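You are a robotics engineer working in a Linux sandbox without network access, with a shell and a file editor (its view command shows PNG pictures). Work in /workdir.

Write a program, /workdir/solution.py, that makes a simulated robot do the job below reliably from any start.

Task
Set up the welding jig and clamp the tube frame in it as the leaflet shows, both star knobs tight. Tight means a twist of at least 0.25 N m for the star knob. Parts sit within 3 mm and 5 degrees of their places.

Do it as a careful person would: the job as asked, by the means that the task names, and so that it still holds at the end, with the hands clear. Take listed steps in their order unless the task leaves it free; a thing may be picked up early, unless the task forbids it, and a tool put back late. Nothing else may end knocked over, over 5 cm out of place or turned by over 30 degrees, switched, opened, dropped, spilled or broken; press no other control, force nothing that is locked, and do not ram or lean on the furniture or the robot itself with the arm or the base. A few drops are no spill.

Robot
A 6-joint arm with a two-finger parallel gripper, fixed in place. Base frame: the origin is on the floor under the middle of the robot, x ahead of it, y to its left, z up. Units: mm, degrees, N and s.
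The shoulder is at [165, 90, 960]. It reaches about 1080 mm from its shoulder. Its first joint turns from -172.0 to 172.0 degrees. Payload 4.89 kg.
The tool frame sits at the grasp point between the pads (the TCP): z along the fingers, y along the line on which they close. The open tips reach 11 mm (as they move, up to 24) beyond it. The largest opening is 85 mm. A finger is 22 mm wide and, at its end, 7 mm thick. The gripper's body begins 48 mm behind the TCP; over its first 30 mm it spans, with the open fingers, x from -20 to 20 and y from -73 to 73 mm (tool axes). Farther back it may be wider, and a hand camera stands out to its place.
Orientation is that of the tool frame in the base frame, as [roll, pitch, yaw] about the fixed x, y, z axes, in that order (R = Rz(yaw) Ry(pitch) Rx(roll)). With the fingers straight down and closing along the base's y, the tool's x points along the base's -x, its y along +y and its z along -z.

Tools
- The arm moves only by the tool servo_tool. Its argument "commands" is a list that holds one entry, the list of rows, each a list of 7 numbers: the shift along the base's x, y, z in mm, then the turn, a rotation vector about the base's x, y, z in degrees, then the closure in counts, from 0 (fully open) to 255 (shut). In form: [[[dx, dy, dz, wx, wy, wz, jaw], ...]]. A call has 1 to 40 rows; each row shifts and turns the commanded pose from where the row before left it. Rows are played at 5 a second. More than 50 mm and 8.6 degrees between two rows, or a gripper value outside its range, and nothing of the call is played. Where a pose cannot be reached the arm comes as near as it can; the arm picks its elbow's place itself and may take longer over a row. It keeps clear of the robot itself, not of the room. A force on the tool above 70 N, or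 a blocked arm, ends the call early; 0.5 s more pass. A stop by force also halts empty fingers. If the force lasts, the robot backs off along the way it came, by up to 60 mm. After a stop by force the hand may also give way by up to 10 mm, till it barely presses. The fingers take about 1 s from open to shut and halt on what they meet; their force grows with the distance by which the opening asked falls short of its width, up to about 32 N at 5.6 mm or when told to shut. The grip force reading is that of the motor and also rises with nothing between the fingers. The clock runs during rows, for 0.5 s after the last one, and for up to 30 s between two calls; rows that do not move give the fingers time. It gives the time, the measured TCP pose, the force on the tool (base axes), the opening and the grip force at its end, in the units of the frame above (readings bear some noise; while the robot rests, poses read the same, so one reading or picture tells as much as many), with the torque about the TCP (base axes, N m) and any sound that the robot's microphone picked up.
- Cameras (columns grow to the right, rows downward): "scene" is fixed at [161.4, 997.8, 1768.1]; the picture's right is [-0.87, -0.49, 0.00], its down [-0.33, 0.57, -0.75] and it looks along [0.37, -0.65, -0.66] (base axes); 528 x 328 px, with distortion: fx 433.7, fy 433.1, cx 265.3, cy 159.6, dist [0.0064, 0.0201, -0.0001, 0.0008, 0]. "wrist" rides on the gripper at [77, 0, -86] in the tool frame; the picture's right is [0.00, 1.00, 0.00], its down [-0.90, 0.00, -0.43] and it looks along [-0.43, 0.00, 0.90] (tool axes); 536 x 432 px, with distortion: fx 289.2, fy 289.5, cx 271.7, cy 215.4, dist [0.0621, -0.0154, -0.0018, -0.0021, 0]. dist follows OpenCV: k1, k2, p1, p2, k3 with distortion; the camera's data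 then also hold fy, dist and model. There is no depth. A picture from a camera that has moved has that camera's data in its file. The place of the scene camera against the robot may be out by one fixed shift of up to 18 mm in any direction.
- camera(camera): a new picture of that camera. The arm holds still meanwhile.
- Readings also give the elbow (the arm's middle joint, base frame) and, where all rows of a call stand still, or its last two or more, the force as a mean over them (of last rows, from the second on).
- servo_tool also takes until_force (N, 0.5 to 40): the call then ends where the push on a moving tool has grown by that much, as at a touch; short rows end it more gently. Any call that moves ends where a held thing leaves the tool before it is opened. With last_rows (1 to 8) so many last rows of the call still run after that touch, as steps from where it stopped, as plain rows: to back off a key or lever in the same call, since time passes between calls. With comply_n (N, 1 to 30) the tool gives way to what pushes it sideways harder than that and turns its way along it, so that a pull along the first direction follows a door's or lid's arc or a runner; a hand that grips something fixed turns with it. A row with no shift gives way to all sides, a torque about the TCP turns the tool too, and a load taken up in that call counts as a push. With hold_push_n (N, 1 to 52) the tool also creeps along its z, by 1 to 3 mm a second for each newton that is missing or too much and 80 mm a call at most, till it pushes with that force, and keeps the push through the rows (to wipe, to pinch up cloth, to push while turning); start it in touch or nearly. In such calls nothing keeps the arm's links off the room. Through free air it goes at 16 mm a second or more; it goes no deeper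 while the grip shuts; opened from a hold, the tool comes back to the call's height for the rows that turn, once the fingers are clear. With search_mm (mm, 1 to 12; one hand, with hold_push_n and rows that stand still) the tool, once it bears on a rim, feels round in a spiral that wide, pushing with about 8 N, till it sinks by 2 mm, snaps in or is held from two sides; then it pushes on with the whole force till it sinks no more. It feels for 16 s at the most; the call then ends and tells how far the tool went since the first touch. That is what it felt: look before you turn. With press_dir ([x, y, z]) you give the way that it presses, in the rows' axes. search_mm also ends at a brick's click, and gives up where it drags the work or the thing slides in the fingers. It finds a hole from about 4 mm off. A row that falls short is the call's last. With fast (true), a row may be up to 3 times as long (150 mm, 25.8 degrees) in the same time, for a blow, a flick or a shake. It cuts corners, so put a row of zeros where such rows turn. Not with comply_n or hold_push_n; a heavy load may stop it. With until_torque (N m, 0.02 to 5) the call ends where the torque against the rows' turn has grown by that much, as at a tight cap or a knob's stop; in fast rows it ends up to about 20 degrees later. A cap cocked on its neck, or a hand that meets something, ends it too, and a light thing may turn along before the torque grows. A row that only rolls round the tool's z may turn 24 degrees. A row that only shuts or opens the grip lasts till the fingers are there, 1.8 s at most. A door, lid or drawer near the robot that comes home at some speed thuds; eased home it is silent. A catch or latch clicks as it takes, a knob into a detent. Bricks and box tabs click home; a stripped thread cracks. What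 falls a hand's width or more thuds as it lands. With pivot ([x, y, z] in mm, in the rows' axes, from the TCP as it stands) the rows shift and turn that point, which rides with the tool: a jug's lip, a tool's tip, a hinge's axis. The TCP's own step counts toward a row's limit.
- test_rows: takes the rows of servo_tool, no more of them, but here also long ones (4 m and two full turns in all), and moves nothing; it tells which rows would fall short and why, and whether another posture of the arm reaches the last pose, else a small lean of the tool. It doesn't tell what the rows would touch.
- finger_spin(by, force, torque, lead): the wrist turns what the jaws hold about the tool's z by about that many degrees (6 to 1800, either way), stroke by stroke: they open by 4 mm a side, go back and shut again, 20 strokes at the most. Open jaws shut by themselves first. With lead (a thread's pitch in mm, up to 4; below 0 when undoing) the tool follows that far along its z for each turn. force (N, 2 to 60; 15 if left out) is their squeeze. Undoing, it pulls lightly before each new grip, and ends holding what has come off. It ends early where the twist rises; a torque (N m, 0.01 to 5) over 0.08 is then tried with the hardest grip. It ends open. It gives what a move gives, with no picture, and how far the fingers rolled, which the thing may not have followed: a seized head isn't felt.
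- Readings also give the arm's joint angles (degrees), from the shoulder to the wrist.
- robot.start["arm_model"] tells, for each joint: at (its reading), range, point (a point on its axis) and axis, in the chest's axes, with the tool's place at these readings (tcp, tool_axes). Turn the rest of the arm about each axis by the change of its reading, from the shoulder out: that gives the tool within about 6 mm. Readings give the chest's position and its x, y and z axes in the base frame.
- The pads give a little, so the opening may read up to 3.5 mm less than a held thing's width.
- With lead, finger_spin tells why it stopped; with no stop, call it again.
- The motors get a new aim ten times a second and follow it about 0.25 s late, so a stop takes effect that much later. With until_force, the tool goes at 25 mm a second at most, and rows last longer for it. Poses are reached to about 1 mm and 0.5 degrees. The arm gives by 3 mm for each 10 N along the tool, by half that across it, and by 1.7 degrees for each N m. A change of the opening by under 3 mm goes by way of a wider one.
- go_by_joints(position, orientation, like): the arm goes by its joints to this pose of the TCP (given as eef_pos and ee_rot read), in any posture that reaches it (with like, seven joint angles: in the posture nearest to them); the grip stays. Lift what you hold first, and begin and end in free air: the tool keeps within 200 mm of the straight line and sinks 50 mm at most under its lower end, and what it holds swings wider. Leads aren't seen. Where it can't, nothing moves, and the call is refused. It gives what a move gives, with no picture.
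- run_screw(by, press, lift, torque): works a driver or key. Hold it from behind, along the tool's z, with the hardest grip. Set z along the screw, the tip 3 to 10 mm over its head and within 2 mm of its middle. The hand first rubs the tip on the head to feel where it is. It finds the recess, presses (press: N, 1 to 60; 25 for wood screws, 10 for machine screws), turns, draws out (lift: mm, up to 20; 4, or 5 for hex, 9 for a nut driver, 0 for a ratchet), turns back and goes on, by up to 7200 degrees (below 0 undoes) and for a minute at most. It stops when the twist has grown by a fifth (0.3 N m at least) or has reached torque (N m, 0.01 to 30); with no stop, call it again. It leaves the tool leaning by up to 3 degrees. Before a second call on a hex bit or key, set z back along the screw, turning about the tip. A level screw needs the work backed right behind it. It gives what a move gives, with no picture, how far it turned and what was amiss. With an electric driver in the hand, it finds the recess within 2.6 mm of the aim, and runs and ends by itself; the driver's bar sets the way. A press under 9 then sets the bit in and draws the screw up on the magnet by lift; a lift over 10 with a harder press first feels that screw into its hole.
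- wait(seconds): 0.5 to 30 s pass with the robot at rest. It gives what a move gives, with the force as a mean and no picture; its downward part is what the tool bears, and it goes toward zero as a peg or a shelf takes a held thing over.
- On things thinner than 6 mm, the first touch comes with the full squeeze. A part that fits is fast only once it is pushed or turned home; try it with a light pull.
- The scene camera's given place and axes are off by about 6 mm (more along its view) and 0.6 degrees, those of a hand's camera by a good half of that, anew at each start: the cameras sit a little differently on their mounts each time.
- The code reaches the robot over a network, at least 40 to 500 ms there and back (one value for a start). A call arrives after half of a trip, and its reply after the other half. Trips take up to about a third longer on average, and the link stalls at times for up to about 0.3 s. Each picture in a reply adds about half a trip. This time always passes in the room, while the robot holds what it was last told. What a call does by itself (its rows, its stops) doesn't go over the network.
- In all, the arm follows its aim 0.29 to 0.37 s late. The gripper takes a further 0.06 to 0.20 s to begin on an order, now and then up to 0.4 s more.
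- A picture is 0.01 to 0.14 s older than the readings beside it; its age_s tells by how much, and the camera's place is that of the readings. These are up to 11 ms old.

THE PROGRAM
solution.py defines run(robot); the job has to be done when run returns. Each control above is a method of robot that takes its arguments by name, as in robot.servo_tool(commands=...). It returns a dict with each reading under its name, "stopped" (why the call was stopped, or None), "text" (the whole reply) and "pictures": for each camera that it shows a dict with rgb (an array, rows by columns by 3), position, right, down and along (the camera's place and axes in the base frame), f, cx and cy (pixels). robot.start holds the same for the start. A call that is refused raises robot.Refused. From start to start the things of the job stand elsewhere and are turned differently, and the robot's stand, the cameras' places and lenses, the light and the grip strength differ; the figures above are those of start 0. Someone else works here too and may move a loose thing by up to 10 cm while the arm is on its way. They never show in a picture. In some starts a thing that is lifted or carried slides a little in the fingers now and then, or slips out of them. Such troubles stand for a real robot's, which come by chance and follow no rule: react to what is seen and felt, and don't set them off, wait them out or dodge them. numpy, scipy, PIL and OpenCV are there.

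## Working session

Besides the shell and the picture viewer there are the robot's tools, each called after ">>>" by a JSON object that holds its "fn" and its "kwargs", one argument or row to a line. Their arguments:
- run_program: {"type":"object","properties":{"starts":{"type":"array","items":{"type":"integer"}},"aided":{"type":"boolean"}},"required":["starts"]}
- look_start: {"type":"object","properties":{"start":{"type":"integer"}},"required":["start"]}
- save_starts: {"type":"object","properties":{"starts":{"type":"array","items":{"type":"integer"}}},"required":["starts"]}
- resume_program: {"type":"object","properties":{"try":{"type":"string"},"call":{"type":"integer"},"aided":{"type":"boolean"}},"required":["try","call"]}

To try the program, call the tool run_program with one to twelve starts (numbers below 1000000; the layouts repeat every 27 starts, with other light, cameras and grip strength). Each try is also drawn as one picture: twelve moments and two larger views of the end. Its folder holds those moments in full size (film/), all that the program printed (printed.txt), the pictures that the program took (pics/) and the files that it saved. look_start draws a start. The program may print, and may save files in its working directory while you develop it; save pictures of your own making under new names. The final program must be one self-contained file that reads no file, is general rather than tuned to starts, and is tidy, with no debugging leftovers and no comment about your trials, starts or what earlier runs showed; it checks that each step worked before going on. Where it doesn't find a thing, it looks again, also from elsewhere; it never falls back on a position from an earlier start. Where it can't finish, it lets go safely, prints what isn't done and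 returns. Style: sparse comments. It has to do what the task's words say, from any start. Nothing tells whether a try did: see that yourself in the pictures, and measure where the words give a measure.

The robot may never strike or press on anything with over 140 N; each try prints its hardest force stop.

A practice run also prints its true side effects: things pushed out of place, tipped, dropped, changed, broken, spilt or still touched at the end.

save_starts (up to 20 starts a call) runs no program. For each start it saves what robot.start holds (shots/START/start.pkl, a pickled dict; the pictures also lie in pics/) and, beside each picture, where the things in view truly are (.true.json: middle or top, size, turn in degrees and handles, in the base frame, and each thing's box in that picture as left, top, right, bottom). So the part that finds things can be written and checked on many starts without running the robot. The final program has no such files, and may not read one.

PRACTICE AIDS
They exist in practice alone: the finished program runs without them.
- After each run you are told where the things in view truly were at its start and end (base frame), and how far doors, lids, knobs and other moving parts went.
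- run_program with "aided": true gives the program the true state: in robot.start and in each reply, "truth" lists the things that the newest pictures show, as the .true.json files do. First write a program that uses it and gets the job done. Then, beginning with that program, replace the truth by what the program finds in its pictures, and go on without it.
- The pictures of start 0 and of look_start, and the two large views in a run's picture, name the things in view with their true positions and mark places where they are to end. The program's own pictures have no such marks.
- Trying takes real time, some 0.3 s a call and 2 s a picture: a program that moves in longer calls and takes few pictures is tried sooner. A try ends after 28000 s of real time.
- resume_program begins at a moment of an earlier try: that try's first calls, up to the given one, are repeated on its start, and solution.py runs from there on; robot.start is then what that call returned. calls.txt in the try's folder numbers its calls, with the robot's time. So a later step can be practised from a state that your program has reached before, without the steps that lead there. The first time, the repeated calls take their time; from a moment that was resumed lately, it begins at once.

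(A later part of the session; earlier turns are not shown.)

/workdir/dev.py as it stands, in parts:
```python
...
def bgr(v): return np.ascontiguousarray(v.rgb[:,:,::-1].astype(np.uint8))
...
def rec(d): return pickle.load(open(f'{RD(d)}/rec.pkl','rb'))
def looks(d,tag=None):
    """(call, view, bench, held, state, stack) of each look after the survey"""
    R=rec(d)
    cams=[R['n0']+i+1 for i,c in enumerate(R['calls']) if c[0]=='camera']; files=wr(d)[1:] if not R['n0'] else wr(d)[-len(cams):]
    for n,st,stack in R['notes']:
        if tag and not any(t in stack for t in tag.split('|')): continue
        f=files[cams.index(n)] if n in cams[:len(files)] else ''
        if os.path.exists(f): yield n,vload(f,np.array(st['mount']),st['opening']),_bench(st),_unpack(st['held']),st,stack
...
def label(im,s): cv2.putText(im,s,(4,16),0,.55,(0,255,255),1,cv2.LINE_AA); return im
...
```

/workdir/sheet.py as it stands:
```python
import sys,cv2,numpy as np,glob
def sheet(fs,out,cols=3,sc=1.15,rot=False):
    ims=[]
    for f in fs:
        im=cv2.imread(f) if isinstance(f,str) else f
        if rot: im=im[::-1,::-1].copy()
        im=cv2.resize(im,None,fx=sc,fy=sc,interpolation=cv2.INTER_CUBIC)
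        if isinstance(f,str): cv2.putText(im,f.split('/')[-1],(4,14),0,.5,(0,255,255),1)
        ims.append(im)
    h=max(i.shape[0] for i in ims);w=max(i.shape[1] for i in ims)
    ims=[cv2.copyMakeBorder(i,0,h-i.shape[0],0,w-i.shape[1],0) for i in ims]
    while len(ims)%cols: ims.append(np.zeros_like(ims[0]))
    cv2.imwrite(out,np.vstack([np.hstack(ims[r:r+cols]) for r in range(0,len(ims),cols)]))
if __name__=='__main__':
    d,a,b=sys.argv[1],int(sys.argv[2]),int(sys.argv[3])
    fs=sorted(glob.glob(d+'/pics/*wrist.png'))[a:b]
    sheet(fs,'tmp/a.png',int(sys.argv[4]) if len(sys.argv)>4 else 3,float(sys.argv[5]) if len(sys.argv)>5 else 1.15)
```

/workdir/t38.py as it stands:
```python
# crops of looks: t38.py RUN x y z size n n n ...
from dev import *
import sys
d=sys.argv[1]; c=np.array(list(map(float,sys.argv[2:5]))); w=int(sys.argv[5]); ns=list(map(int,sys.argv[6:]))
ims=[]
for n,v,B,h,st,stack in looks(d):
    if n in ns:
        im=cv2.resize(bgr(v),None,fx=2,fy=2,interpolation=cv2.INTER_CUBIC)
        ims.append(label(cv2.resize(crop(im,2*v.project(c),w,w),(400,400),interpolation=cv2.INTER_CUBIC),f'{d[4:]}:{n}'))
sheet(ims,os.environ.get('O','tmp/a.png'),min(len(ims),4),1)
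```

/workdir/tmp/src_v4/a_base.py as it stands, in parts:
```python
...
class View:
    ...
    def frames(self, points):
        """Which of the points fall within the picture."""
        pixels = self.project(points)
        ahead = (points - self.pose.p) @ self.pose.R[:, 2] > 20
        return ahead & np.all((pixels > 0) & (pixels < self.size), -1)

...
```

View /workdir/tmp/a.png

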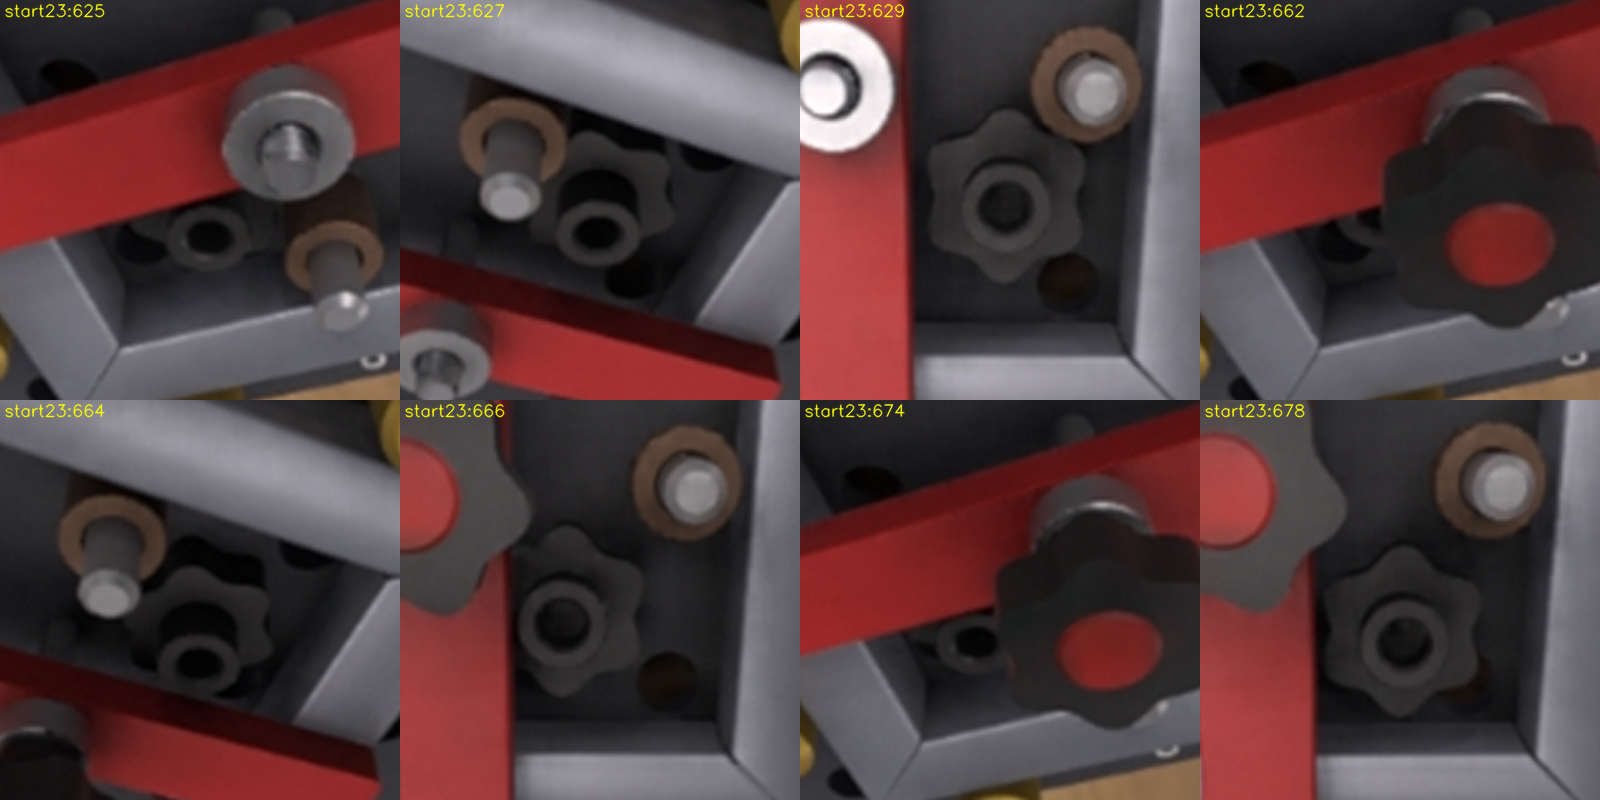

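```bash
cd /workdir && export OMP_NUM_THREADS=1; rm -f tmp/a.png; O=tmp/p1.png python t38.py 016_start25 782 33 785 260 573 575 577 611 & O=tmp/p2.png python t38.py 016_start36 778 -15 785 260 577 579 581 637; wait; O=tmp/p3.png python t38.py 016_start38 782 -163 785 260 590 592 594 588;  python -c "
import cv2,numpy as np
cv2.imwrite('tmp/a.png',np.vstack([cv2.imread(f'tmp/p{i}.png') for i in (1,2,3)]))"; tail -5 runs/016_start38/log.txt | cut -c1-200; cat runs/016_start38/printed.txt; ls runs/016_start38
```

```text
594 ! free the washer is out of the fingers' reach
594 ! choose the washer is out of the fingers' reach
594 ! mount the washer is out of the fingers' reach
594 < do the washer is out of the fingers' reach
594 > stand_clear
log.txt
pics
printed.txt
rec.pkl
solution.py
```

View /workdir/tmp/a.png

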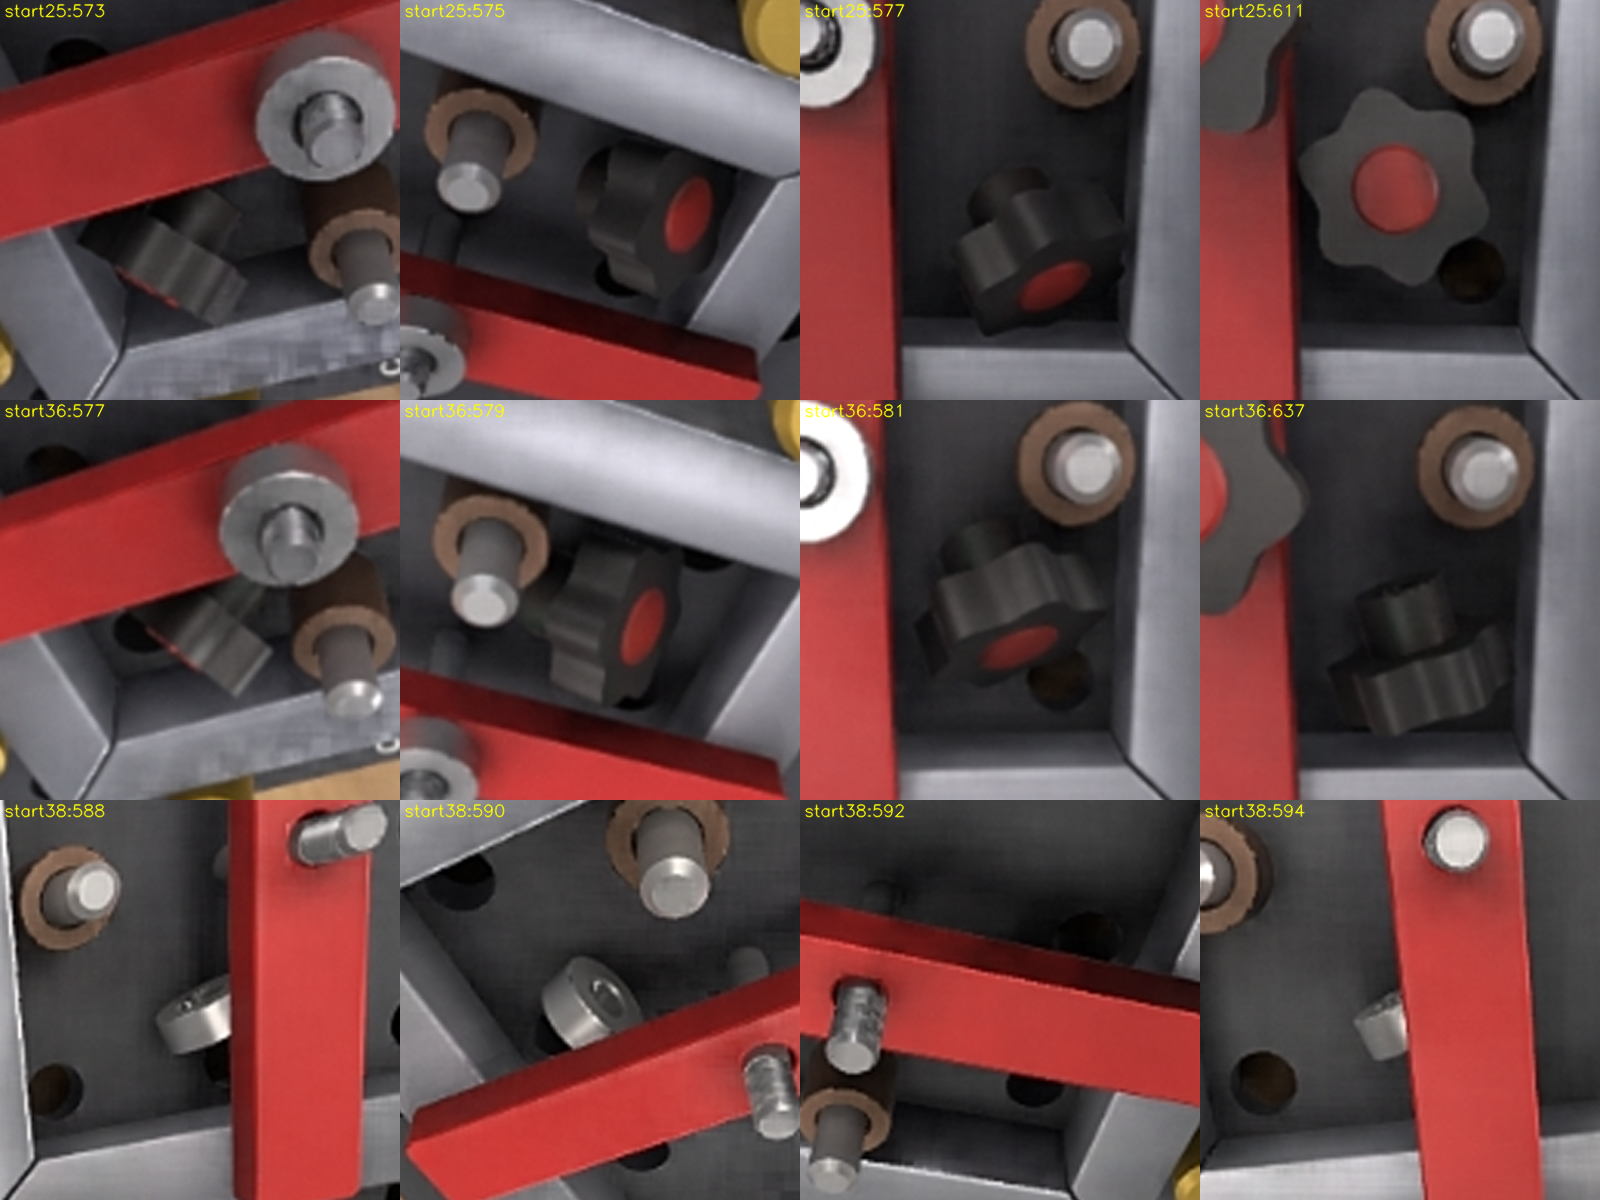

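```bash
cd /workdir && awk '$1>=388 && $1<=490' runs/016_start35/log.txt | grep -v -e jig_offset -e ' cam$' | sed 's/stopped in row/STOP/; s/: the force on the tool changed.*//; s/ M\[[^]]*\]//; s/, /,/g' | cut -c1-170 | awk '$1>=424' | head -130
```

```text
424 < observe [hinge barrel@[699.7,189.5,751.2]q1.00]
424 < choose hinge barrel@[699.7,189.5,751.2]q1.00
424 > take hinge barrel@[699.7,189.5,751.2]q1.00 [750.6,-200.3,776.2]
424 > inspect hinge barrel@[699.7,189.5,751.2]q1.00 [695.7,189.5,847.2]
425 servo n4 d[-34.4,5.8,-45.0] j1  -> t984 [693.9,189.3,847.1] [179.9,0.0,179.8] F[0.0,0.8,-0.5] o84.7 
426 < observe []
426 > grip hinge barrel@[699.7,189.4,751.2]q1.00 plan(c1.8 t0,0 w23 o37,31)
427 servo n3 d[0.2,0.1,-0.1] j143  -> t990 [693.7,189.4,847.1] [179.9,0.0,179.8] F[-0.1,-0.2,-0.5] o37.5 
428 servo n16 d[0.3,0.1,-75.1] j143 until_force=6 -> t994 [694.9,189.3,772.2] [179.9,-0.1,-179.7] F[0.7,-0.6,-0.2] o37.5 
429 servo n2 d[-0.6,0.3,-0.3] j143  -> t996 [693.5,189.5,771.5] [-179.9,0.5,179.8] F[-0.2,0.6,0.4] o37.5 
430 servo n2 d[0.8,0.1,0.4] j143  -> t997 [694.8,189.2,772.4] [179.9,0.0,179.8] F[0.0,-0.7,-0.4] o37.5 
431 servo n2 d[0.0,0.0,0.0] j253  -> t998 [695.0,190.3,772.5] [179.9,0.0,-179.7] F[1.2,0.7,0.3] o22.9 
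431 < grip True
431 < take plan(c1.8 t0,0 w23 o37,31)
431 > insert plan(c1.8 t0,0 w23 o37,31)
432 servo n27 d[54.4,-385.3,97.5] j253  -> t1005 [749.4,-196.7,869.1] [-179.9,-0.1,90.4] F[-0.5,-0.7,-0.5] o22.9 
432 > aim_load plan(c1.8 t0,0 w23 o37,31)
433 < seat_in_fingers [-4.8,0.0,32.6]
433 < aim_load [750.6,-195.6,808.8]
433 > lower [750.6,-195.6,808.8] 44 12
434 servo n2 d[-0.1,1.0,-17.0] j253 until_force=8 -> t1007 [748.7,-195.1,852.3] [179.9,-0.6,89.9] F[-0.2,1.1,-0.5] o22.9 
435 servo n2 d[0.5,-0.3,0.2] j253  -> t1008 [749.4,-196.2,852.4] [-179.8,0.3,90.4] F[0.0,0.1,-0.7] o22.9 
436 servo n2 d[-0.2,0.8,0.1] j253  -> t1010 [749.8,-195.1,852.1] [-179.9,-0.2,89.7] F[-0.1,0.5,-0.4] o22.9 
437 servo n2 d[-0.6,-0.3,0.4] j253  -> t1011 [748.8,-194.8,852.7] [179.9,0.3,90.2] F[-0.3,0.4,-0.6] o22.9 
438 servo n2 d[0.4,-0.6,-0.2] j253  -> t1012 [749.5,-196.4,852.7] [179.7,-0.2,89.6] F[-1.1,0.0,-0.7] o22.9 
439 servo n23 d[-0.3,1.0,-56.2] j253 until_force=8 -> t1017 [749.2,-195.2,807.6] [179.9,0.2,90.1] F[0.4,-0.2,1.2] o22.9 STOP 22
439 < lower -0.90
439 < insert [750.6,-195.6,808.8]
440 servo n2 d[0.0,0.0,0.0] j161  -> t1019 [749.2,-195.2,807.6] [179.9,0.2,90.1] F[-0.1,-0.1,-1.1] o31.7 
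441 servo n4 d[-0.1,0.1,30.0] j161  -> t1021 [748.9,-195.0,836.9] [179.9,0.2,90.1] F[0.2,-0.7,0.4] o31.7 
442 servo n2 d[-0.1,0.2,45.0] j161  -> t1022 [748.3,-194.9,881.8] [-179.8,0.1,90.1] F[0.9,0.0,-0.3] o31.7 
442 > true_up hinge barrel@[750.6,-200.3,787.2] 1.60
442 > measure hinge barrel@[750.6,-200.3,787.2]
443 servo n12 d[0.6,-5.2,19.8] j1  -> t1026 [750.3,-200.7,902.1] [-179.9,-0.1,164.2] F[0.0,0.6,-0.1] o85.0 
444 < seat_on_jig 0.77
444 < measure True
444 > errors hinge barrel@[750.6,-200.3,784.7]
444 < errors [0.00,0.00]
444 > true_up long tube@[825.8,-99.3,784.7] 1.80
444 > measure long tube@[825.8,-99.3,784.7]
445 servo n12 d[74.8,146.3,82.4] j1  -> t1030 [825.1,-53.1,984.2] [180.0,-0.2,89.5] F[0.1,-0.2,0.1] o85.0 
446 < seat_on_jig 0.67
446 < measure True
446 > errors long tube@[833.8,-117.9,784.7]
446 < errors [19.44,3.76]
446 > nudge long tube@[833.8,-117.9,784.7]
446 > grip long tube@[833.8,-117.9,784.7] plan(c2.2 t0,0 w25 o39,33)
447 servo n5 d[7.6,-64.1,-106.9] j137  -> t1033 [832.5,-118.8,876.1] [179.8,-0.2,86.3] F[-0.2,-0.2,0.6] o38.8 
448 servo n15 d[-0.0,0.5,-74.4] j137 until_force=6 -> t1036 [832.7,-118.2,819.3] [180.0,0.3,86.3] F[0.0,-1.5,1.4] o38.8 STOP 14
449 servo n2 d[0.0,0.0,0.0] j137  -> t1038 [832.7,-118.2,819.4] [180.0,0.3,86.3] F[-0.4,-0.5,0.1] o38.8 
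450 servo n3 d[0.0,0.2,30.0] j137  -> t1039 [832.7,-118.4,849.4] [179.9,0.4,86.3] F[0.2,0.0,0.2] o38.8 
451 servo n2 d[-0.0,0.3,45.0] j137  -> t1040 [832.9,-118.3,894.5] [179.9,0.4,86.3] F[0.4,-0.3,0.7] o38.8 
451 < grip False
451 > measure long tube@[833.8,-117.9,784.7]
452 servo n5 d[2.6,45.3,89.9] j1  -> t1043 [835.1,-73.0,986.1] [-179.6,-0.3,86.3] F[0.4,-0.2,0.5] o85.1 
453 < seat_on_jig 0.65
453 < measure True
453 > errors long tube@[833.7,-117.6,784.7]
453 < errors [19.11,3.89]
453 > nudge long tube@[833.7,-117.6,784.7]
453 > grip long tube@[833.7,-117.6,784.7] plan(c2.9 t0,0 w25 o39,33)
454 servo n25 d[-2.9,-44.5,-107.9] j137  -> t1050 [832.8,-116.9,877.0] [-179.9,-0.3,-93.8] F[0.5,0.4,0.1] o39.8 
455 servo n15 d[-0.2,-0.3,-74.8] j137 until_force=6 -> t1054 [832.8,-116.5,819.5] [180.0,-0.2,-93.8] F[0.0,0.3,-0.2] o39.8 STOP 14
456 servo n2 d[0.0,0.0,0.0] j137  -> t1055 [832.9,-116.5,819.6] [-179.9,-0.3,-93.8] F[-0.4,-0.1,-0.1] o39.8 
457 servo n3 d[0.0,0.1,30.0] j137  -> t1057 [832.7,-116.4,849.2] [-179.9,-0.3,-93.8] F[0.4,0.7,-0.5] o39.8 
458 servo n2 d[-0.0,0.2,45.0] j137  -> t1058 [833.4,-115.7,894.2] [179.9,0.2,-93.8] F[0.0,-0.3,-0.4] o39.8 
458 < grip False
458 > measure long tube@[833.7,-117.6,784.7]
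459 servo n25 d[2.4,43.4,90.1] j1  -> t1065 [835.4,-72.4,984.0] [179.8,0.1,86.0] F[0.2,0.1,0.7] o85.3 
460 < seat_on_jig 0.65
460 < measure True
460 > errors long tube@[833.9,-117.2,784.7]
460 < errors [18.84,3.86]
460 > nudge long tube@[833.9,-117.2,784.7]
460 > grip long tube@[833.9,-117.2,784.7] plan(c3.0 t0,0 w25 o39,33)
461 servo n5 d[-3.5,-53.7,-106.8] j137  -> t1068 [832.7,-126.1,877.6] [-180.0,0.1,86.0] F[-0.6,-0.4,0.0] o39.5 
462 servo n16 d[-0.4,-0.0,-75.1] j137 until_force=6 -> t1072 [831.5,-126.6,819.3] [-179.9,0.1,86.0] F[0.9,-0.3,0.6] o39.5 STOP 15
463 servo n2 d[0.0,0.0,0.0] j137  -> t1073 [831.5,-126.6,819.4] [-180.0,0.1,86.0] F[-0.1,0.0,0.5] o40.1 
464 servo n3 d[0.1,0.0,30.0] j137  -> t1075 [831.5,-126.4,849.1] [-180.0,0.1,86.0] F[0.9,0.3,-0.1] o39.4 
465 servo n2 d[0.0,0.1,45.0] j137  -> t1076 [831.3,-126.1,894.7] [-180.0,0.1,86.0] F[-0.5,-0.5,-0.1] o39.4 
465 < grip False
465 > measure long tube@[833.9,-117.2,784.7]
466 servo n5 d[4.2,54.1,89.9] j1  -> t1078 [835.5,-71.4,984.4] [-180.0,0.1,86.0] F[-0.6,0.8,0.6] o85.1 
467 < seat_on_jig 0.65
467 < measure True
467 > errors long tube@[833.9,-116.5,784.7]
467 < errors [18.22,3.92]
467 > reject long tube@[833.9,-116.5,784.7]
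467 > study long tube@[833.9,-116.5,784.7]
468 servo n23 d[-32.4,-109.7,-34.1] j1  -> t1085 [804.0,-181.3,950.6] [179.9,16.4,-114.1] F[-0.4,-0.9,-0.5] o85.1 
470 servo n20 d[9.6,133.8,-0.2] j1  -> t1090 [813.8,-47.7,951.1] [-180.0,16.3,105.6] F[0.4,-0.6,-0.5] o85.1 
472 servo n12 d[39.3,-70.2,10.5] j1  -> t1094 [851.4,-118.2,960.7] [-180.0,-7.5,175.8] F[-0.3,-0.3,0.0] o85.1 
473 < observe []
473 ! reject the long tube does not sit in its place
473 ! true_up the long tube does not sit in its place
473 > recover
473 > search hinge barrel
473 > search long tube
473 > mount long tube [75.0,0.0,0.0]
473 > choose long tube [823.1,-100.3,772.2]
473 > free [long tube@[697.1,-65.1,784.7]q0.91] [823.1,-100.3,772.2]
473 > drag long tube@[697.1,-65.1,784.7]q0.91
474 servo n14 d[-156.4,53.2,-65.1] j253  -> t1129 [695.6,-66.4,896.0] [-179.6,-0.1,-95.8] F[0.1,-0.1,-0.3] o0.1 
475 servo n21 d[0.1,0.8,-83.1] j253 until_force=4 -> t1134 [696.3,-65.7,820.8] [179.8,0.0,-95.9] F[0.7,0.3,-0.7] o0.1 STOP 21
476 servo n11 d[-26.0,-15.0,0.0] j253 hold_push_n=6 -> t1137 [670.6,-80.0,820.7] [-179.9,0.2,-95.9] F[2.4,1.9,5.9] o0.1 
477 servo n2 d[0.0,0.0,0.0] j253  -> t1138 [670.6,-80.0,820.7] [-179.9,0.2,-95.9] F[2.2,2.4,5.6] o0.1 
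478 servo n4 d[-0.1,-0.1,30.0] j253  -> t1140 [669.0,-80.9,848.0] [-179.9,0.2,-95.9] F[0.1,0.3,0.5] o0.1 
479 wait n0 d[0.0,0.0,0.0] j0 seconds=1.0 -> t1141 [669.1,-80.9,848.0] [-179.9,0.2,-95.9] F[0.7,-0.3,0.4] o0.1 
480 servo n2 d[-0.1,-0.1,45.0] j253  -> t1142 [669.6,-80.1,893.8] [-179.8,0.2,-95.9] F[0.0,0.4,-0.4] o0.1 
480 > study long tube@[697.1,-65.1,784.7]q0.91
481 servo n5 d[-1.7,-50.3,56.2] j1  -> t1146 [667.5,-131.6,950.1] [179.8,16.2,-113.0] F[0.6,0.2,-0.4] o85.1 
483 servo n20 d[7.1,134.5,0.1] j1  -> t1151 [675.1,4.1,948.7] [-180.0,16.5,107.3] F[-0.4,0.1,-1.3] o85.1 
485 servo n12 d[41.1,-69.7,11.7] j1  -> t1154 [715.6,-66.3,960.5] [179.7,-7.5,177.1] F[-0.4,-0.2,0.1] o85.1 
486 < observe [long tube@[808.3,-160.0,806.7]ax[0.99,-0.07,-0.11]~q0.58]
486 > shift long tube@[808.3,-160.0,806.7]ax[0.99,-0.07,-0.11]~q0.58 [820.7,186.3,746.8]
486 > take long tube@[808.3,-160.0,806.7]ax[0.99,-0.07,-0.11]~q0.58 [820.7,186.3,746.8]
486 > inspect long tube@[808.3,-160.0,806.7]ax[0.99,-0.07,-0.11]~q0.58 [835.8,-116.9,1018.4]
487 servo n14 d[118.6,-50.6,57.2] j1  -> t1188 [834.8,-116.3,1018.4] [-173.2,0.0,86.5] F[0.2,0.2,-0.3] o85.1 
488 < observe []
488 > inspect long tube@[807.0,-161.7,806.7]ax[0.99,-0.07,-0.11]~q0.58 [818.7,-162.6,909.0]
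489 servo n5 d[-17.2,-45.8,-109.5] j1  -> t1196 [817.0,-161.8,908.7] [-173.3,-0.1,86.0] F[-0.5,0.0,-0.3] o85.1 
490 < observe [long tube@[760.0,-274.4,752.7]q0.97]
490 > study long tube@[760.0,-274.4,752.7]q0.97
```

```bash
cd /workdir && awk '$1>=424 && $1<=476' runs/016_start34/log.txt | grep -v -e jig_offset -e ' cam$' -e servo | sed 's/, /,/g' | cut -c1-200 | head -40; awk '$1>=430 && $1<=433' runs/016_start34/log.txt | cut -c1-330
```

```text
424 < seat_on_jig 0.89
424 < measure True
424 > errors short tube@[370.6,477.2,784.5]
424 < errors [1.44,0.22]
424 > true_up short tube@[547.7,301.2,784.5] 1.80
424 > measure short tube@[547.7,301.2,784.5]
426 < seat_on_jig 0.92
426 < measure True
426 > errors short tube@[547.4,301.0,784.5]
426 < errors [1.13,0.40]
426 > mount locating pin [0.0,100.0,-20.0]
426 > choose locating pin [389.5,460.3,752.0]
426 < choose locating pin@[898.8,292.0,773.0]q1.00
426 > take locating pin@[898.8,292.0,773.0]q1.00 [389.5,460.3,752.0]
426 > inspect locating pin@[898.8,292.0,773.0]q1.00 [894.9,290.9,886.0]
428 < observe []
428 > grip locating pin@[898.4,292.1,773.0]q1.00 plan(c1.6 t0,0 w11 o25,19)
431 < grip True
431 < take plan(c1.6 t0,0 w11 o25,19)
431 > insert plan(c1.6 t0,0 w11 o25,19)
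432 ! insert the arm stopped on its way: stopped in row 8: the held thing left the tool; the commanded pose is now the measured one
432 ! mount the arm stopped on its way: stopped in row 8: the held thing left the tool; the commanded pose is now the measured one
432 > recover
433 wait n0 d[0.0,0.0,0.0] j0 seconds=2.0 -> t948 [892.6,290.2,908.6] [-180.0,0.3,-165.1] F[0.4,0.3,0.8] M[0.0,0.02,0.01] o0.0 
433 > search short tube
433 > search locating pin
435 < observe [locating pin@[898.6,292.9,773.0]q1.00]
435 > study locating pin@[898.6,292.9,773.0]q1.00
439 < observe [locating pin@[898.3,292.7,773.0]q0.92]
439 > study locating pin@[898.3,292.7,773.0]q0.92
459 < observe [locating pin@[898.2,293.3,773.0]q0.94]
459 > study locating pin@[898.2,293.3,773.0]q0.94
475 < observe [locating pin@[898.1,292.5,773.0]q0.73]
475 > study locating pin@[898.1,292.5,773.0]q0.73
430 servo n16 d[0.4, 0.2, -75.3] j177 until_force=6 -> t942 [893.3, 291.3, 810.6] [-180.0, 0.1, -165.2] F[0.6, -0.1, 0.2] M[0.0, 0.02, 0.02] o26.2 
431 servo n2 d[0.0, 0.0, 0.0] j253  -> t944 [893.3, 291.2, 810.7] [-180.0, 0.1, -165.2] F[0.4, -0.8, 0.2] M[0.0, 0.02, 0.03] o12.0 
431 < grip True
431 < take plan(c1.6 t0,0 w11 o25,19)
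431 > insert plan(c1.6 t0,0 w11 o25,19)
432 servo n36 d[-501.6, 166.4, 54.0] j253  -> t946 [892.2, 290.9, 907.2] [179.9, 0.2, -164.9] F[-0.1, -0.6, -0.5] M[0.0, -0.01, 0.0] o0.0 stopped in row 8: the held thing left the tool; the commanded pose is now the measured one
432 ! insert the arm stopped on its way: stopped in row 8: the held thing left the tool; the commanded pose is now the measured one
432 ! mount the arm stopped on its way: stopped in row 8: the held thing left the tool; the commanded pose is now the measured one
432 > recover
433 wait n0 d[0.0, 0.0, 0.0] j0 seconds=2.0 -> t948 [892.6, 290.2, 908.6] [-180.0, 0.3, -165.1] F[0.4, 0.3, 0.8] M[0.0, 0.02, 0.01] o0.0 
433 > search short tube
433 > search locating pin
```

```bash
cd /workdir && export OMP_NUM_THREADS=1; rm -f tmp/a.png; python - <<'E'
from dev import *
L=[(n,v,B) for n,v,B,h,st,stack in looks('016_start35') if 300<n<475]
print([n for n,_,_ in L])
ims=[label(bgr(v),str(n)) for n,v,B in L if n in [x[0] for x in L if v.frames(B.jig.p[None]).any()]]
print(len(ims))
sheet(ims[:20],'tmp/a.png',5,.75)
E
awk '$1>=300 && $1<=382' runs/016_start35/log.txt | grep -v -e jig_offset -e ' cam$' -e servo | sed 's/, /,/g' | cut -c1-140 | grep -e errors -e mount -e INJ -e observe -e lower
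```

```text
[310, 312, 314, 316, 330, 332, 334, 341, 352, 354, 359, 369, 371, 382, 384, 386, 388, 390, 399, 406, 408, 420, 422, 424, 426, 433, 444, 446, 453, 460, 467, 469, 471, 473]
26
310 > errors short tube@[750.3,-225.5,784.7]
310 < errors [0.33,0.11]
312 > errors long tube@[825.8,-99.3,784.7]
312 < errors [1.03,0.17]
314 > errors long tube@[675.3,-100.4,784.7]
314 < errors [0.31,0.05]
316 > errors short tube@[748.4,25.3,784.7]
316 < errors [2.35,0.17]
330 > errors short tube@[749.0,25.3,784.7]
330 < errors [1.73,0.17]
332 > errors short tube@[750.7,-225.7,784.7]
332 < errors [0.38,0.19]
332 > mount locating pin [0.0,100.0,-20.0]
334 < observe []
341 > lower [750.9,-3.6,823.5] 24 12
347 < lower -2.50
352 > errors locating pin@[750.6,-0.3,783.3]
352 < errors [0.00,0.00]
352 > mount locating pin [0.0,-100.0,-20.0]
354 < observe []
359 > lower [750.4,-193.8,822.0] 24 12
364 < lower -1.79
369 > errors locating pin@[750.6,-200.3,783.0]
369 < errors [0.00,0.00]
369 > mount hinge barrel [0.0,100.0,4.0]
371 < observe []
376 INJECT hinge barrel
379 ! mount injected drop
382 < observe [long tube@[697.1,-65.1,784.7]q0.91,hinge barrel@[785.5,-46.4,783.2]q0.57]
```

View /workdir/tmp/a.png

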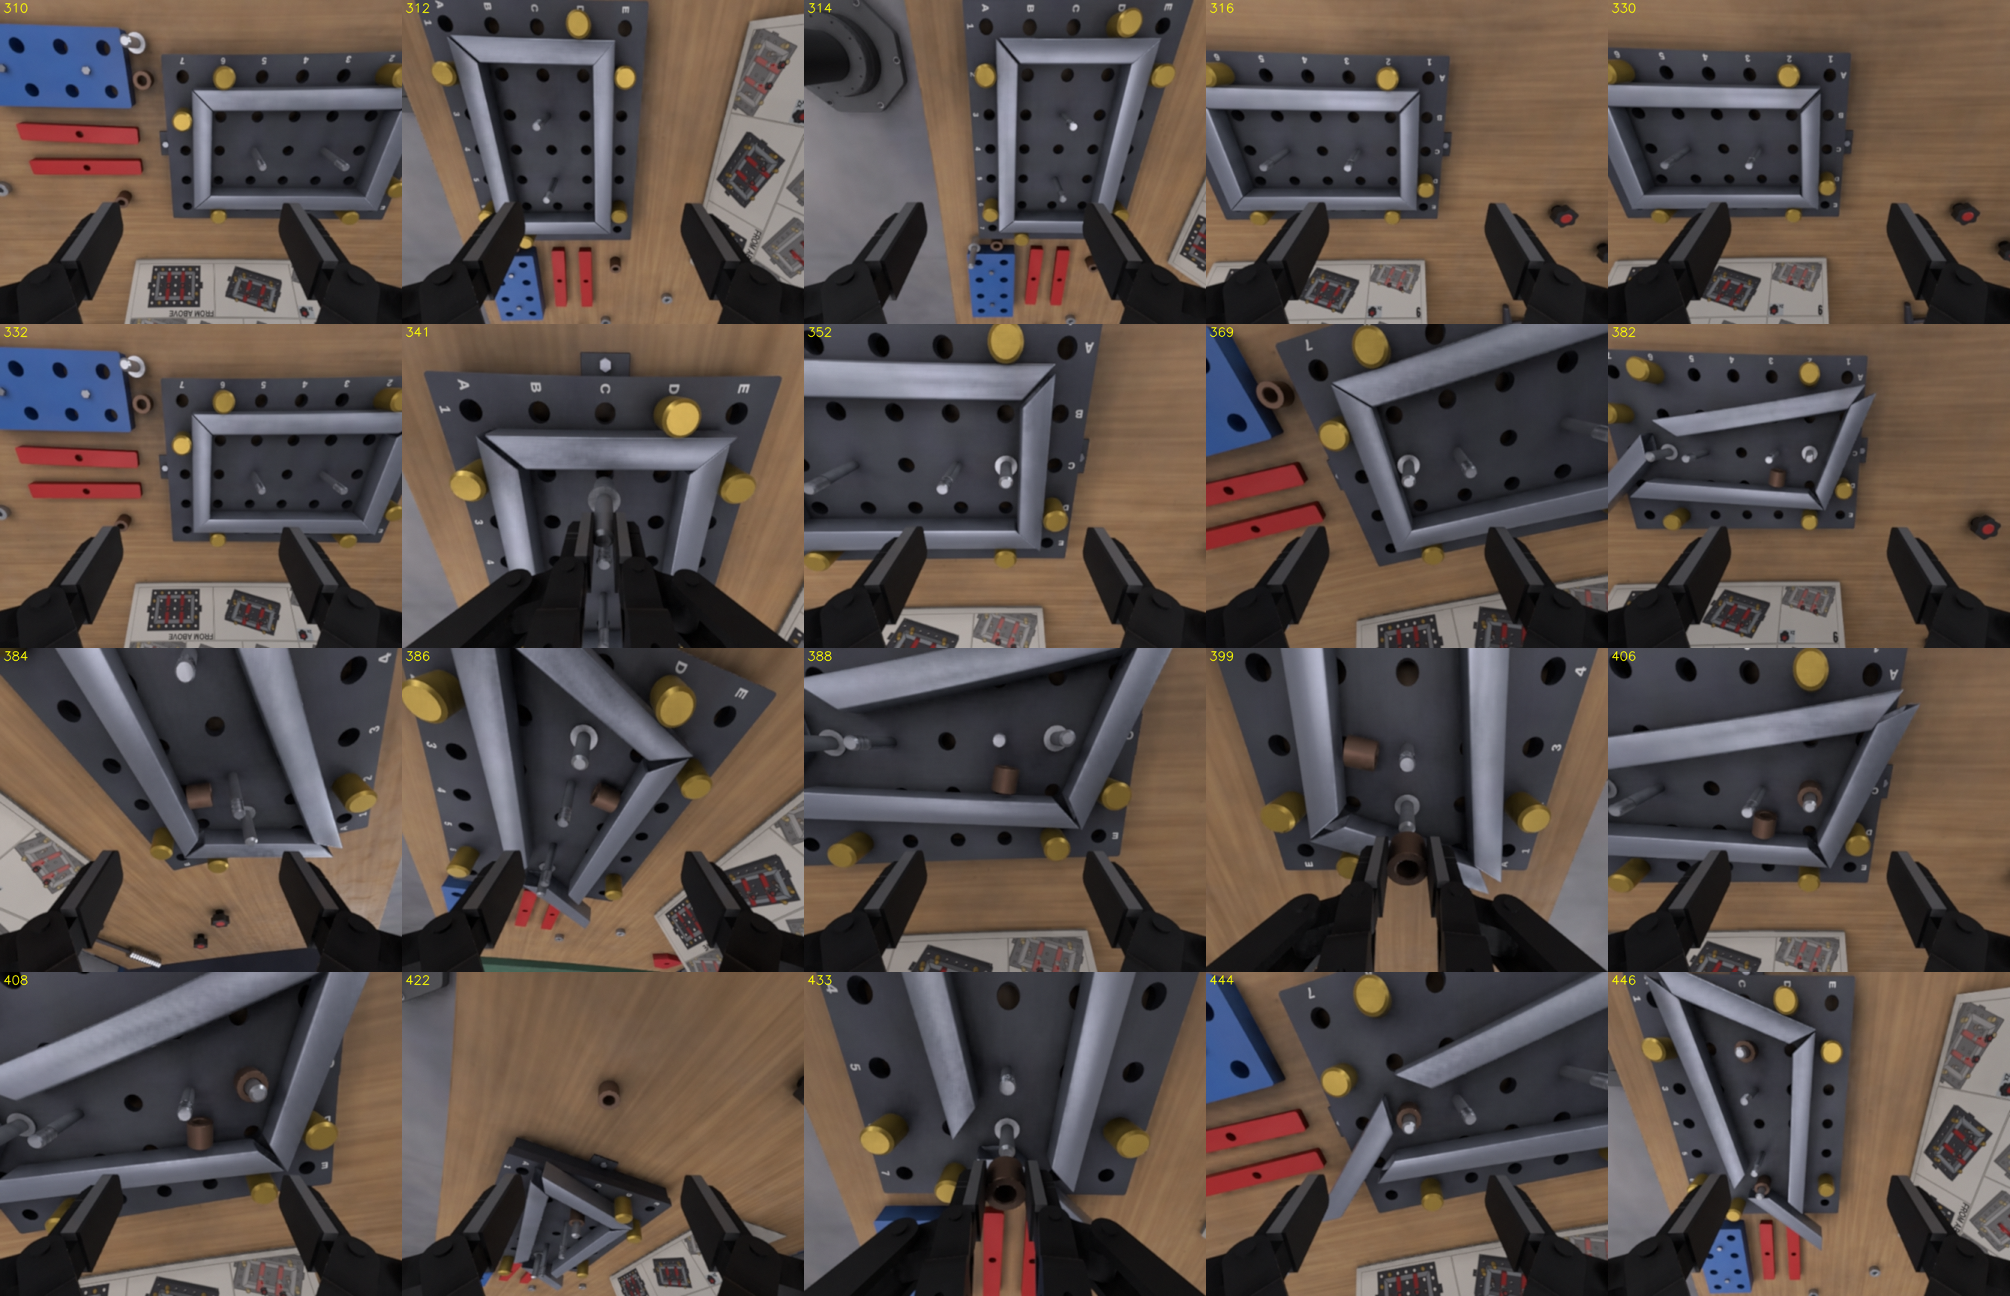

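```bash
cd /workdir && awk '$1>=369 && $1<=382' runs/016_start35/log.txt | sed 's/, /,/g' | cut -c1-420; export OMP_NUM_THREADS=1; rm -f tmp/a.png; python - <<'E'
from dev import *
L=[(n,v,B) for n,v,B,h,st,stack in looks('016_start35') if n in (369,371,382)]
sheet([label(bgr(v),str(n)) for n,v,B in L],'tmp/a.png',3,1.2)
R=rec('016_start35')
for i in range(374,381): print(i+1,R['calls'][i][2]['text'][:600].replace('\n',' | '))
E
```

```text
369 cam
369 < jig_offset [-0.11,0.22,0.0]
369 < seat_on_jig 0.82
369 < measure True
369 > errors locating pin@[750.6,-200.3,783.0]
369 < errors [0.00,0.00]
369 > mount hinge barrel [0.0,100.0,4.0]
369 > choose hinge barrel [750.6,-0.3,776.2]
369 < choose hinge barrel@[850.7,-362.2,751.2]q1.00
369 > take hinge barrel@[850.7,-362.2,751.2]q1.00 [750.6,-0.3,776.2]
369 > inspect hinge barrel@[850.7,-362.2,751.2]q1.00 [854.2,-364.2,847.2]
370 servo n7 d[103.6,-163.5,-52.8] j1  -> t785 [853.0,-364.3,847.6] [-179.7,0.0,149.7] F[0.0,0.2,0.1] M[0.01,-0.02,0.02] o84.8 
371 cam
371 < observe []
371 > grip hinge barrel@[850.7,-362.4,751.2]q1.00 plan(c1.5 t0,0 w23 o37,31)
372 servo n3 d[-0.1,-0.0,-0.4] j143  -> t789 [852.6,-364.1,847.1] [179.9,0.1,149.8] F[-0.8,-0.4,0.2] M[-0.01,0.03,-0.03] o37.4 
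373 servo n16 d[0.1,-0.0,-75.1] j143 until_force=6 -> t793 [852.4,-364.4,771.0] [179.9,0.0,150.3] F[0.1,0.5,-0.3] M[0.03,-0.02,-0.01] o37.4 
374 servo n2 d[0.4,0.2,0.9] j143  -> t794 [852.6,-363.3,772.0] [179.9,0.0,149.8] F[0.3,-0.4,-0.6] M[-0.04,0.01,0.03] o37.4 
375 servo n2 d[0.2,-0.9,-0.1] j143  -> t795 [853.3,-364.7,772.0] [179.9,0.0,149.8] F[0.4,-0.4,-0.6] M[0.04,-0.02,0.0] o37.4 
376 servo n2 d[0.0,0.0,0.0] j253  -> t797 [853.3,-364.9,772.3] [-180.0,0.1,149.9] F[0.9,-1.0,1.0] M[-0.02,0.05,0.01] o22.8 
376 < grip True
376 < take plan(c1.5 t0,0 w23 o37,31)
376 > insert plan(c1.5 t0,0 w23 o37,31)
376 INJECT hinge barrel
377 servo n25 d[-104.0,360.6,105.3] j150  -> t803 [748.7,-4.4,877.7] [-179.9,0.2,90.4] F[1.0,0.2,-0.8] M[0.0,-0.01,-0.03] o35.0 
378 servo n2 d[0.0,0.0,0.0] j150  -> t804 [748.7,-4.5,877.6] [-179.9,0.1,90.5] F[0.2,-0.5,0.4] M[0.0,0.04,-0.04] o35.0 
379 servo n2 d[0.0,0.0,0.0] j253  -> t806 [748.7,-4.5,877.6] [-179.9,0.1,90.5] F[-0.2,0.3,0.4] M[-0.01,0.02,0.03] o0.0 
379 ! insert injected drop
379 ! mount injected drop
379 > recover
380 wait n0 d[0.0,0.0,0.0] j0 seconds=2.0 -> t809 [748.7,-4.5,877.6] [-179.9,0.1,90.5] F[0.1,0.9,-1.2] M[-0.03,0.01,-0.02] o0.0 
380 > search stop pin
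380 > search long tube
380 > search short tube
380 > search locating pin
380 > search hinge barrel
381 servo n14 d[14.7,4.7,123.1] j1  -> t814 [763.1,1.4,1001.3] [-179.9,-7.9,179.9] F[-0.3,-0.4,-0.1] M[0.0,0.01,-0.01] o85.3 
382 cam
382 < observe [long tube@[697.1,-65.1,784.7]q0.91,hinge barrel@[785.5,-46.4,783.2]q0.57]
382 > study hinge barrel@[785.5,-46.4,783.2]q0.57
375 time: 795.3 | eef_pos: [853.3, -364.7, 772.0] | ee_rot: [179.9, 0.0, 149.8] | force: [0.4, -0.4, -0.6] | moment: [0.04, -0.02, 0.0] | opening: 37.4 | grip_force: 0.1 | joint angles: [-33.6, 66.2, 0.0, 41.3, 107.5, 89.9, -3.3] | elbow: [387.8, -210.9, 1130.6] | joints allow a turn about the tool's z of: [170.0, -170.0] | chest position: [-0.2, -0.1, 960.0] | chest axes: [[1.0, 0.0, 0.0], [0.0, 1.0, 0.0], [0.0, 0.0, 1.0]]
376 time: 796.9 | eef_pos: [853.3, -364.9, 772.3] | ee_rot: [-180.0, 0.1, 149.9] | force: [0.9, -1.0, 1.0] | mean force: [0.08, 0.11, 0.25] | moment: [-0.02, 0.05, 0.01] | opening: 22.8 | grip_force: 28.1 | joint angles: [-33.5, 66.1, 0.0, 41.3, 107.5, 90.0, -3.5] | elbow: [387.8, -210.9, 1130.6] | joints allow a turn about the tool's z of: [170.0, -170.0] | chest position: [-0.2, -0.1, 960.0] | chest axes: [[1.0, 0.0, 0.0], [0.0, 1.0, 0.0], [0.0, 0.0, 1.0]]
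377 time: 802.8 | eef_pos: [748.7, -4.4, 877.7] | ee_rot: [-179.9, 0.2, 90.4] | force: [1.0, 0.2, -0.8] | moment: [0.0, -0.01, -0.03] | opening: 35.0 | grip_force: 0.1 | joint angles: [-11.5, 33.6, 0.0, 86.1, 119.7, 90.2, 78.1] | elbow: [290.0, -41.6, 1318.2] | joints allow a turn about the tool's z of: [90.0, -250.0] | chest position: [-0.2, -0.1, 960.0] | chest axes: [[1.0, 0.0001, 0.0], [-0.0001, 1.0, 0.0], [0.0, 0.0, 1.0]] | heard: thud
378 time: 804.0 | eef_pos: [748.7, -4.5, 877.6] | ee_rot: [-179.9, 0.1, 90.5] | force: [0.2, -0.5, 0.4] | mean force: [0.3, 0.02, -0.1] | moment: [0.0, 0.04, -0.04] | opening: 35.0 | grip_force: 0.1 | joint angles: [-11.5, 33.6, 0.0, 86.0, 119.6, 90.1, 78.0] | elbow: [290.0, -41.6, 1318.2] | joints allow a turn about the tool's z of: [90.0, -250.0] | chest position: [-0.2, -0.1, 960.0] | chest axes: [[1.0, 0.0, 0.0], [0.0, 1.0, 0.0], [0.0, 0.0, 1.0]]
379 time: 805.9 | eef_pos: [748.7, -4.5, 877.6] | ee_rot: [-179.9, 0.1, 90.5] | force: [-0.2, 0.3, 0.4] | mean force: [-0.02, -0.11, 0.22] | moment: [-0.01, 0.02, 0.03] | opening: 0.0 | grip_force: 22.2 | joint angles: [-11.5, 33.6, 0.0, 86.0, 119.6, 90.1, 78.0] | elbow: [290.0, -41.6, 1318.2] | joints allow a turn about the tool's z of: [90.0, -250.0] | chest position: [-0.2, -0.1, 960.0] | chest axes: [[1.0, 0.0, 0.0], [0.0, 1.0, 0.0], [0.0, 0.0, 1.0]]
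380 time: 808.6 | eef_pos: [748.7, -4.5, 877.6] | ee_rot: [-179.9, 0.1, 90.5] | force: [0.1, 0.9, -1.2] | mean force: [0.14, -0.1, -0.02] | moment: [-0.03, 0.01, -0.02] | opening: 0.0 | grip_force: 22.2 | joint angles: [-11.5, 33.6, 0.0, 86.0, 119.6, 90.1, 78.0] | elbow: [290.0, -41.6, 1318.2] | chest position: [-0.2, -0.1, 960.0] | chest axes: [[1.0, 0.0, 0.0], [0.0, 1.0, 0.0], [0.0, 0.0, 1.0]]
381 time: 813.7 | eef_pos: [763.1, 1.4, 1001.3] | ee_rot: [-179.9, -7.9, 179.9] | force: [-0.3, -0.4, -0.1] | moment: [0.0, 0.01, -0.01] | opening: 85.3 | grip_force: 0.0 | joint angles: [-10.4, 33.9, 0.0, 64.6, 90.7, 91.5, -10.1] | elbow: [294.4, -35.3, 1315.6] | joints allow a turn about the tool's z of: [180.0, -160.0] | chest position: [-0.2, -0.1, 960.0] | chest axes: [[1.0, 0.0, 0.0], [0.0, 1.0, 0.0], [0.0, 0.0, 1.0]]
```

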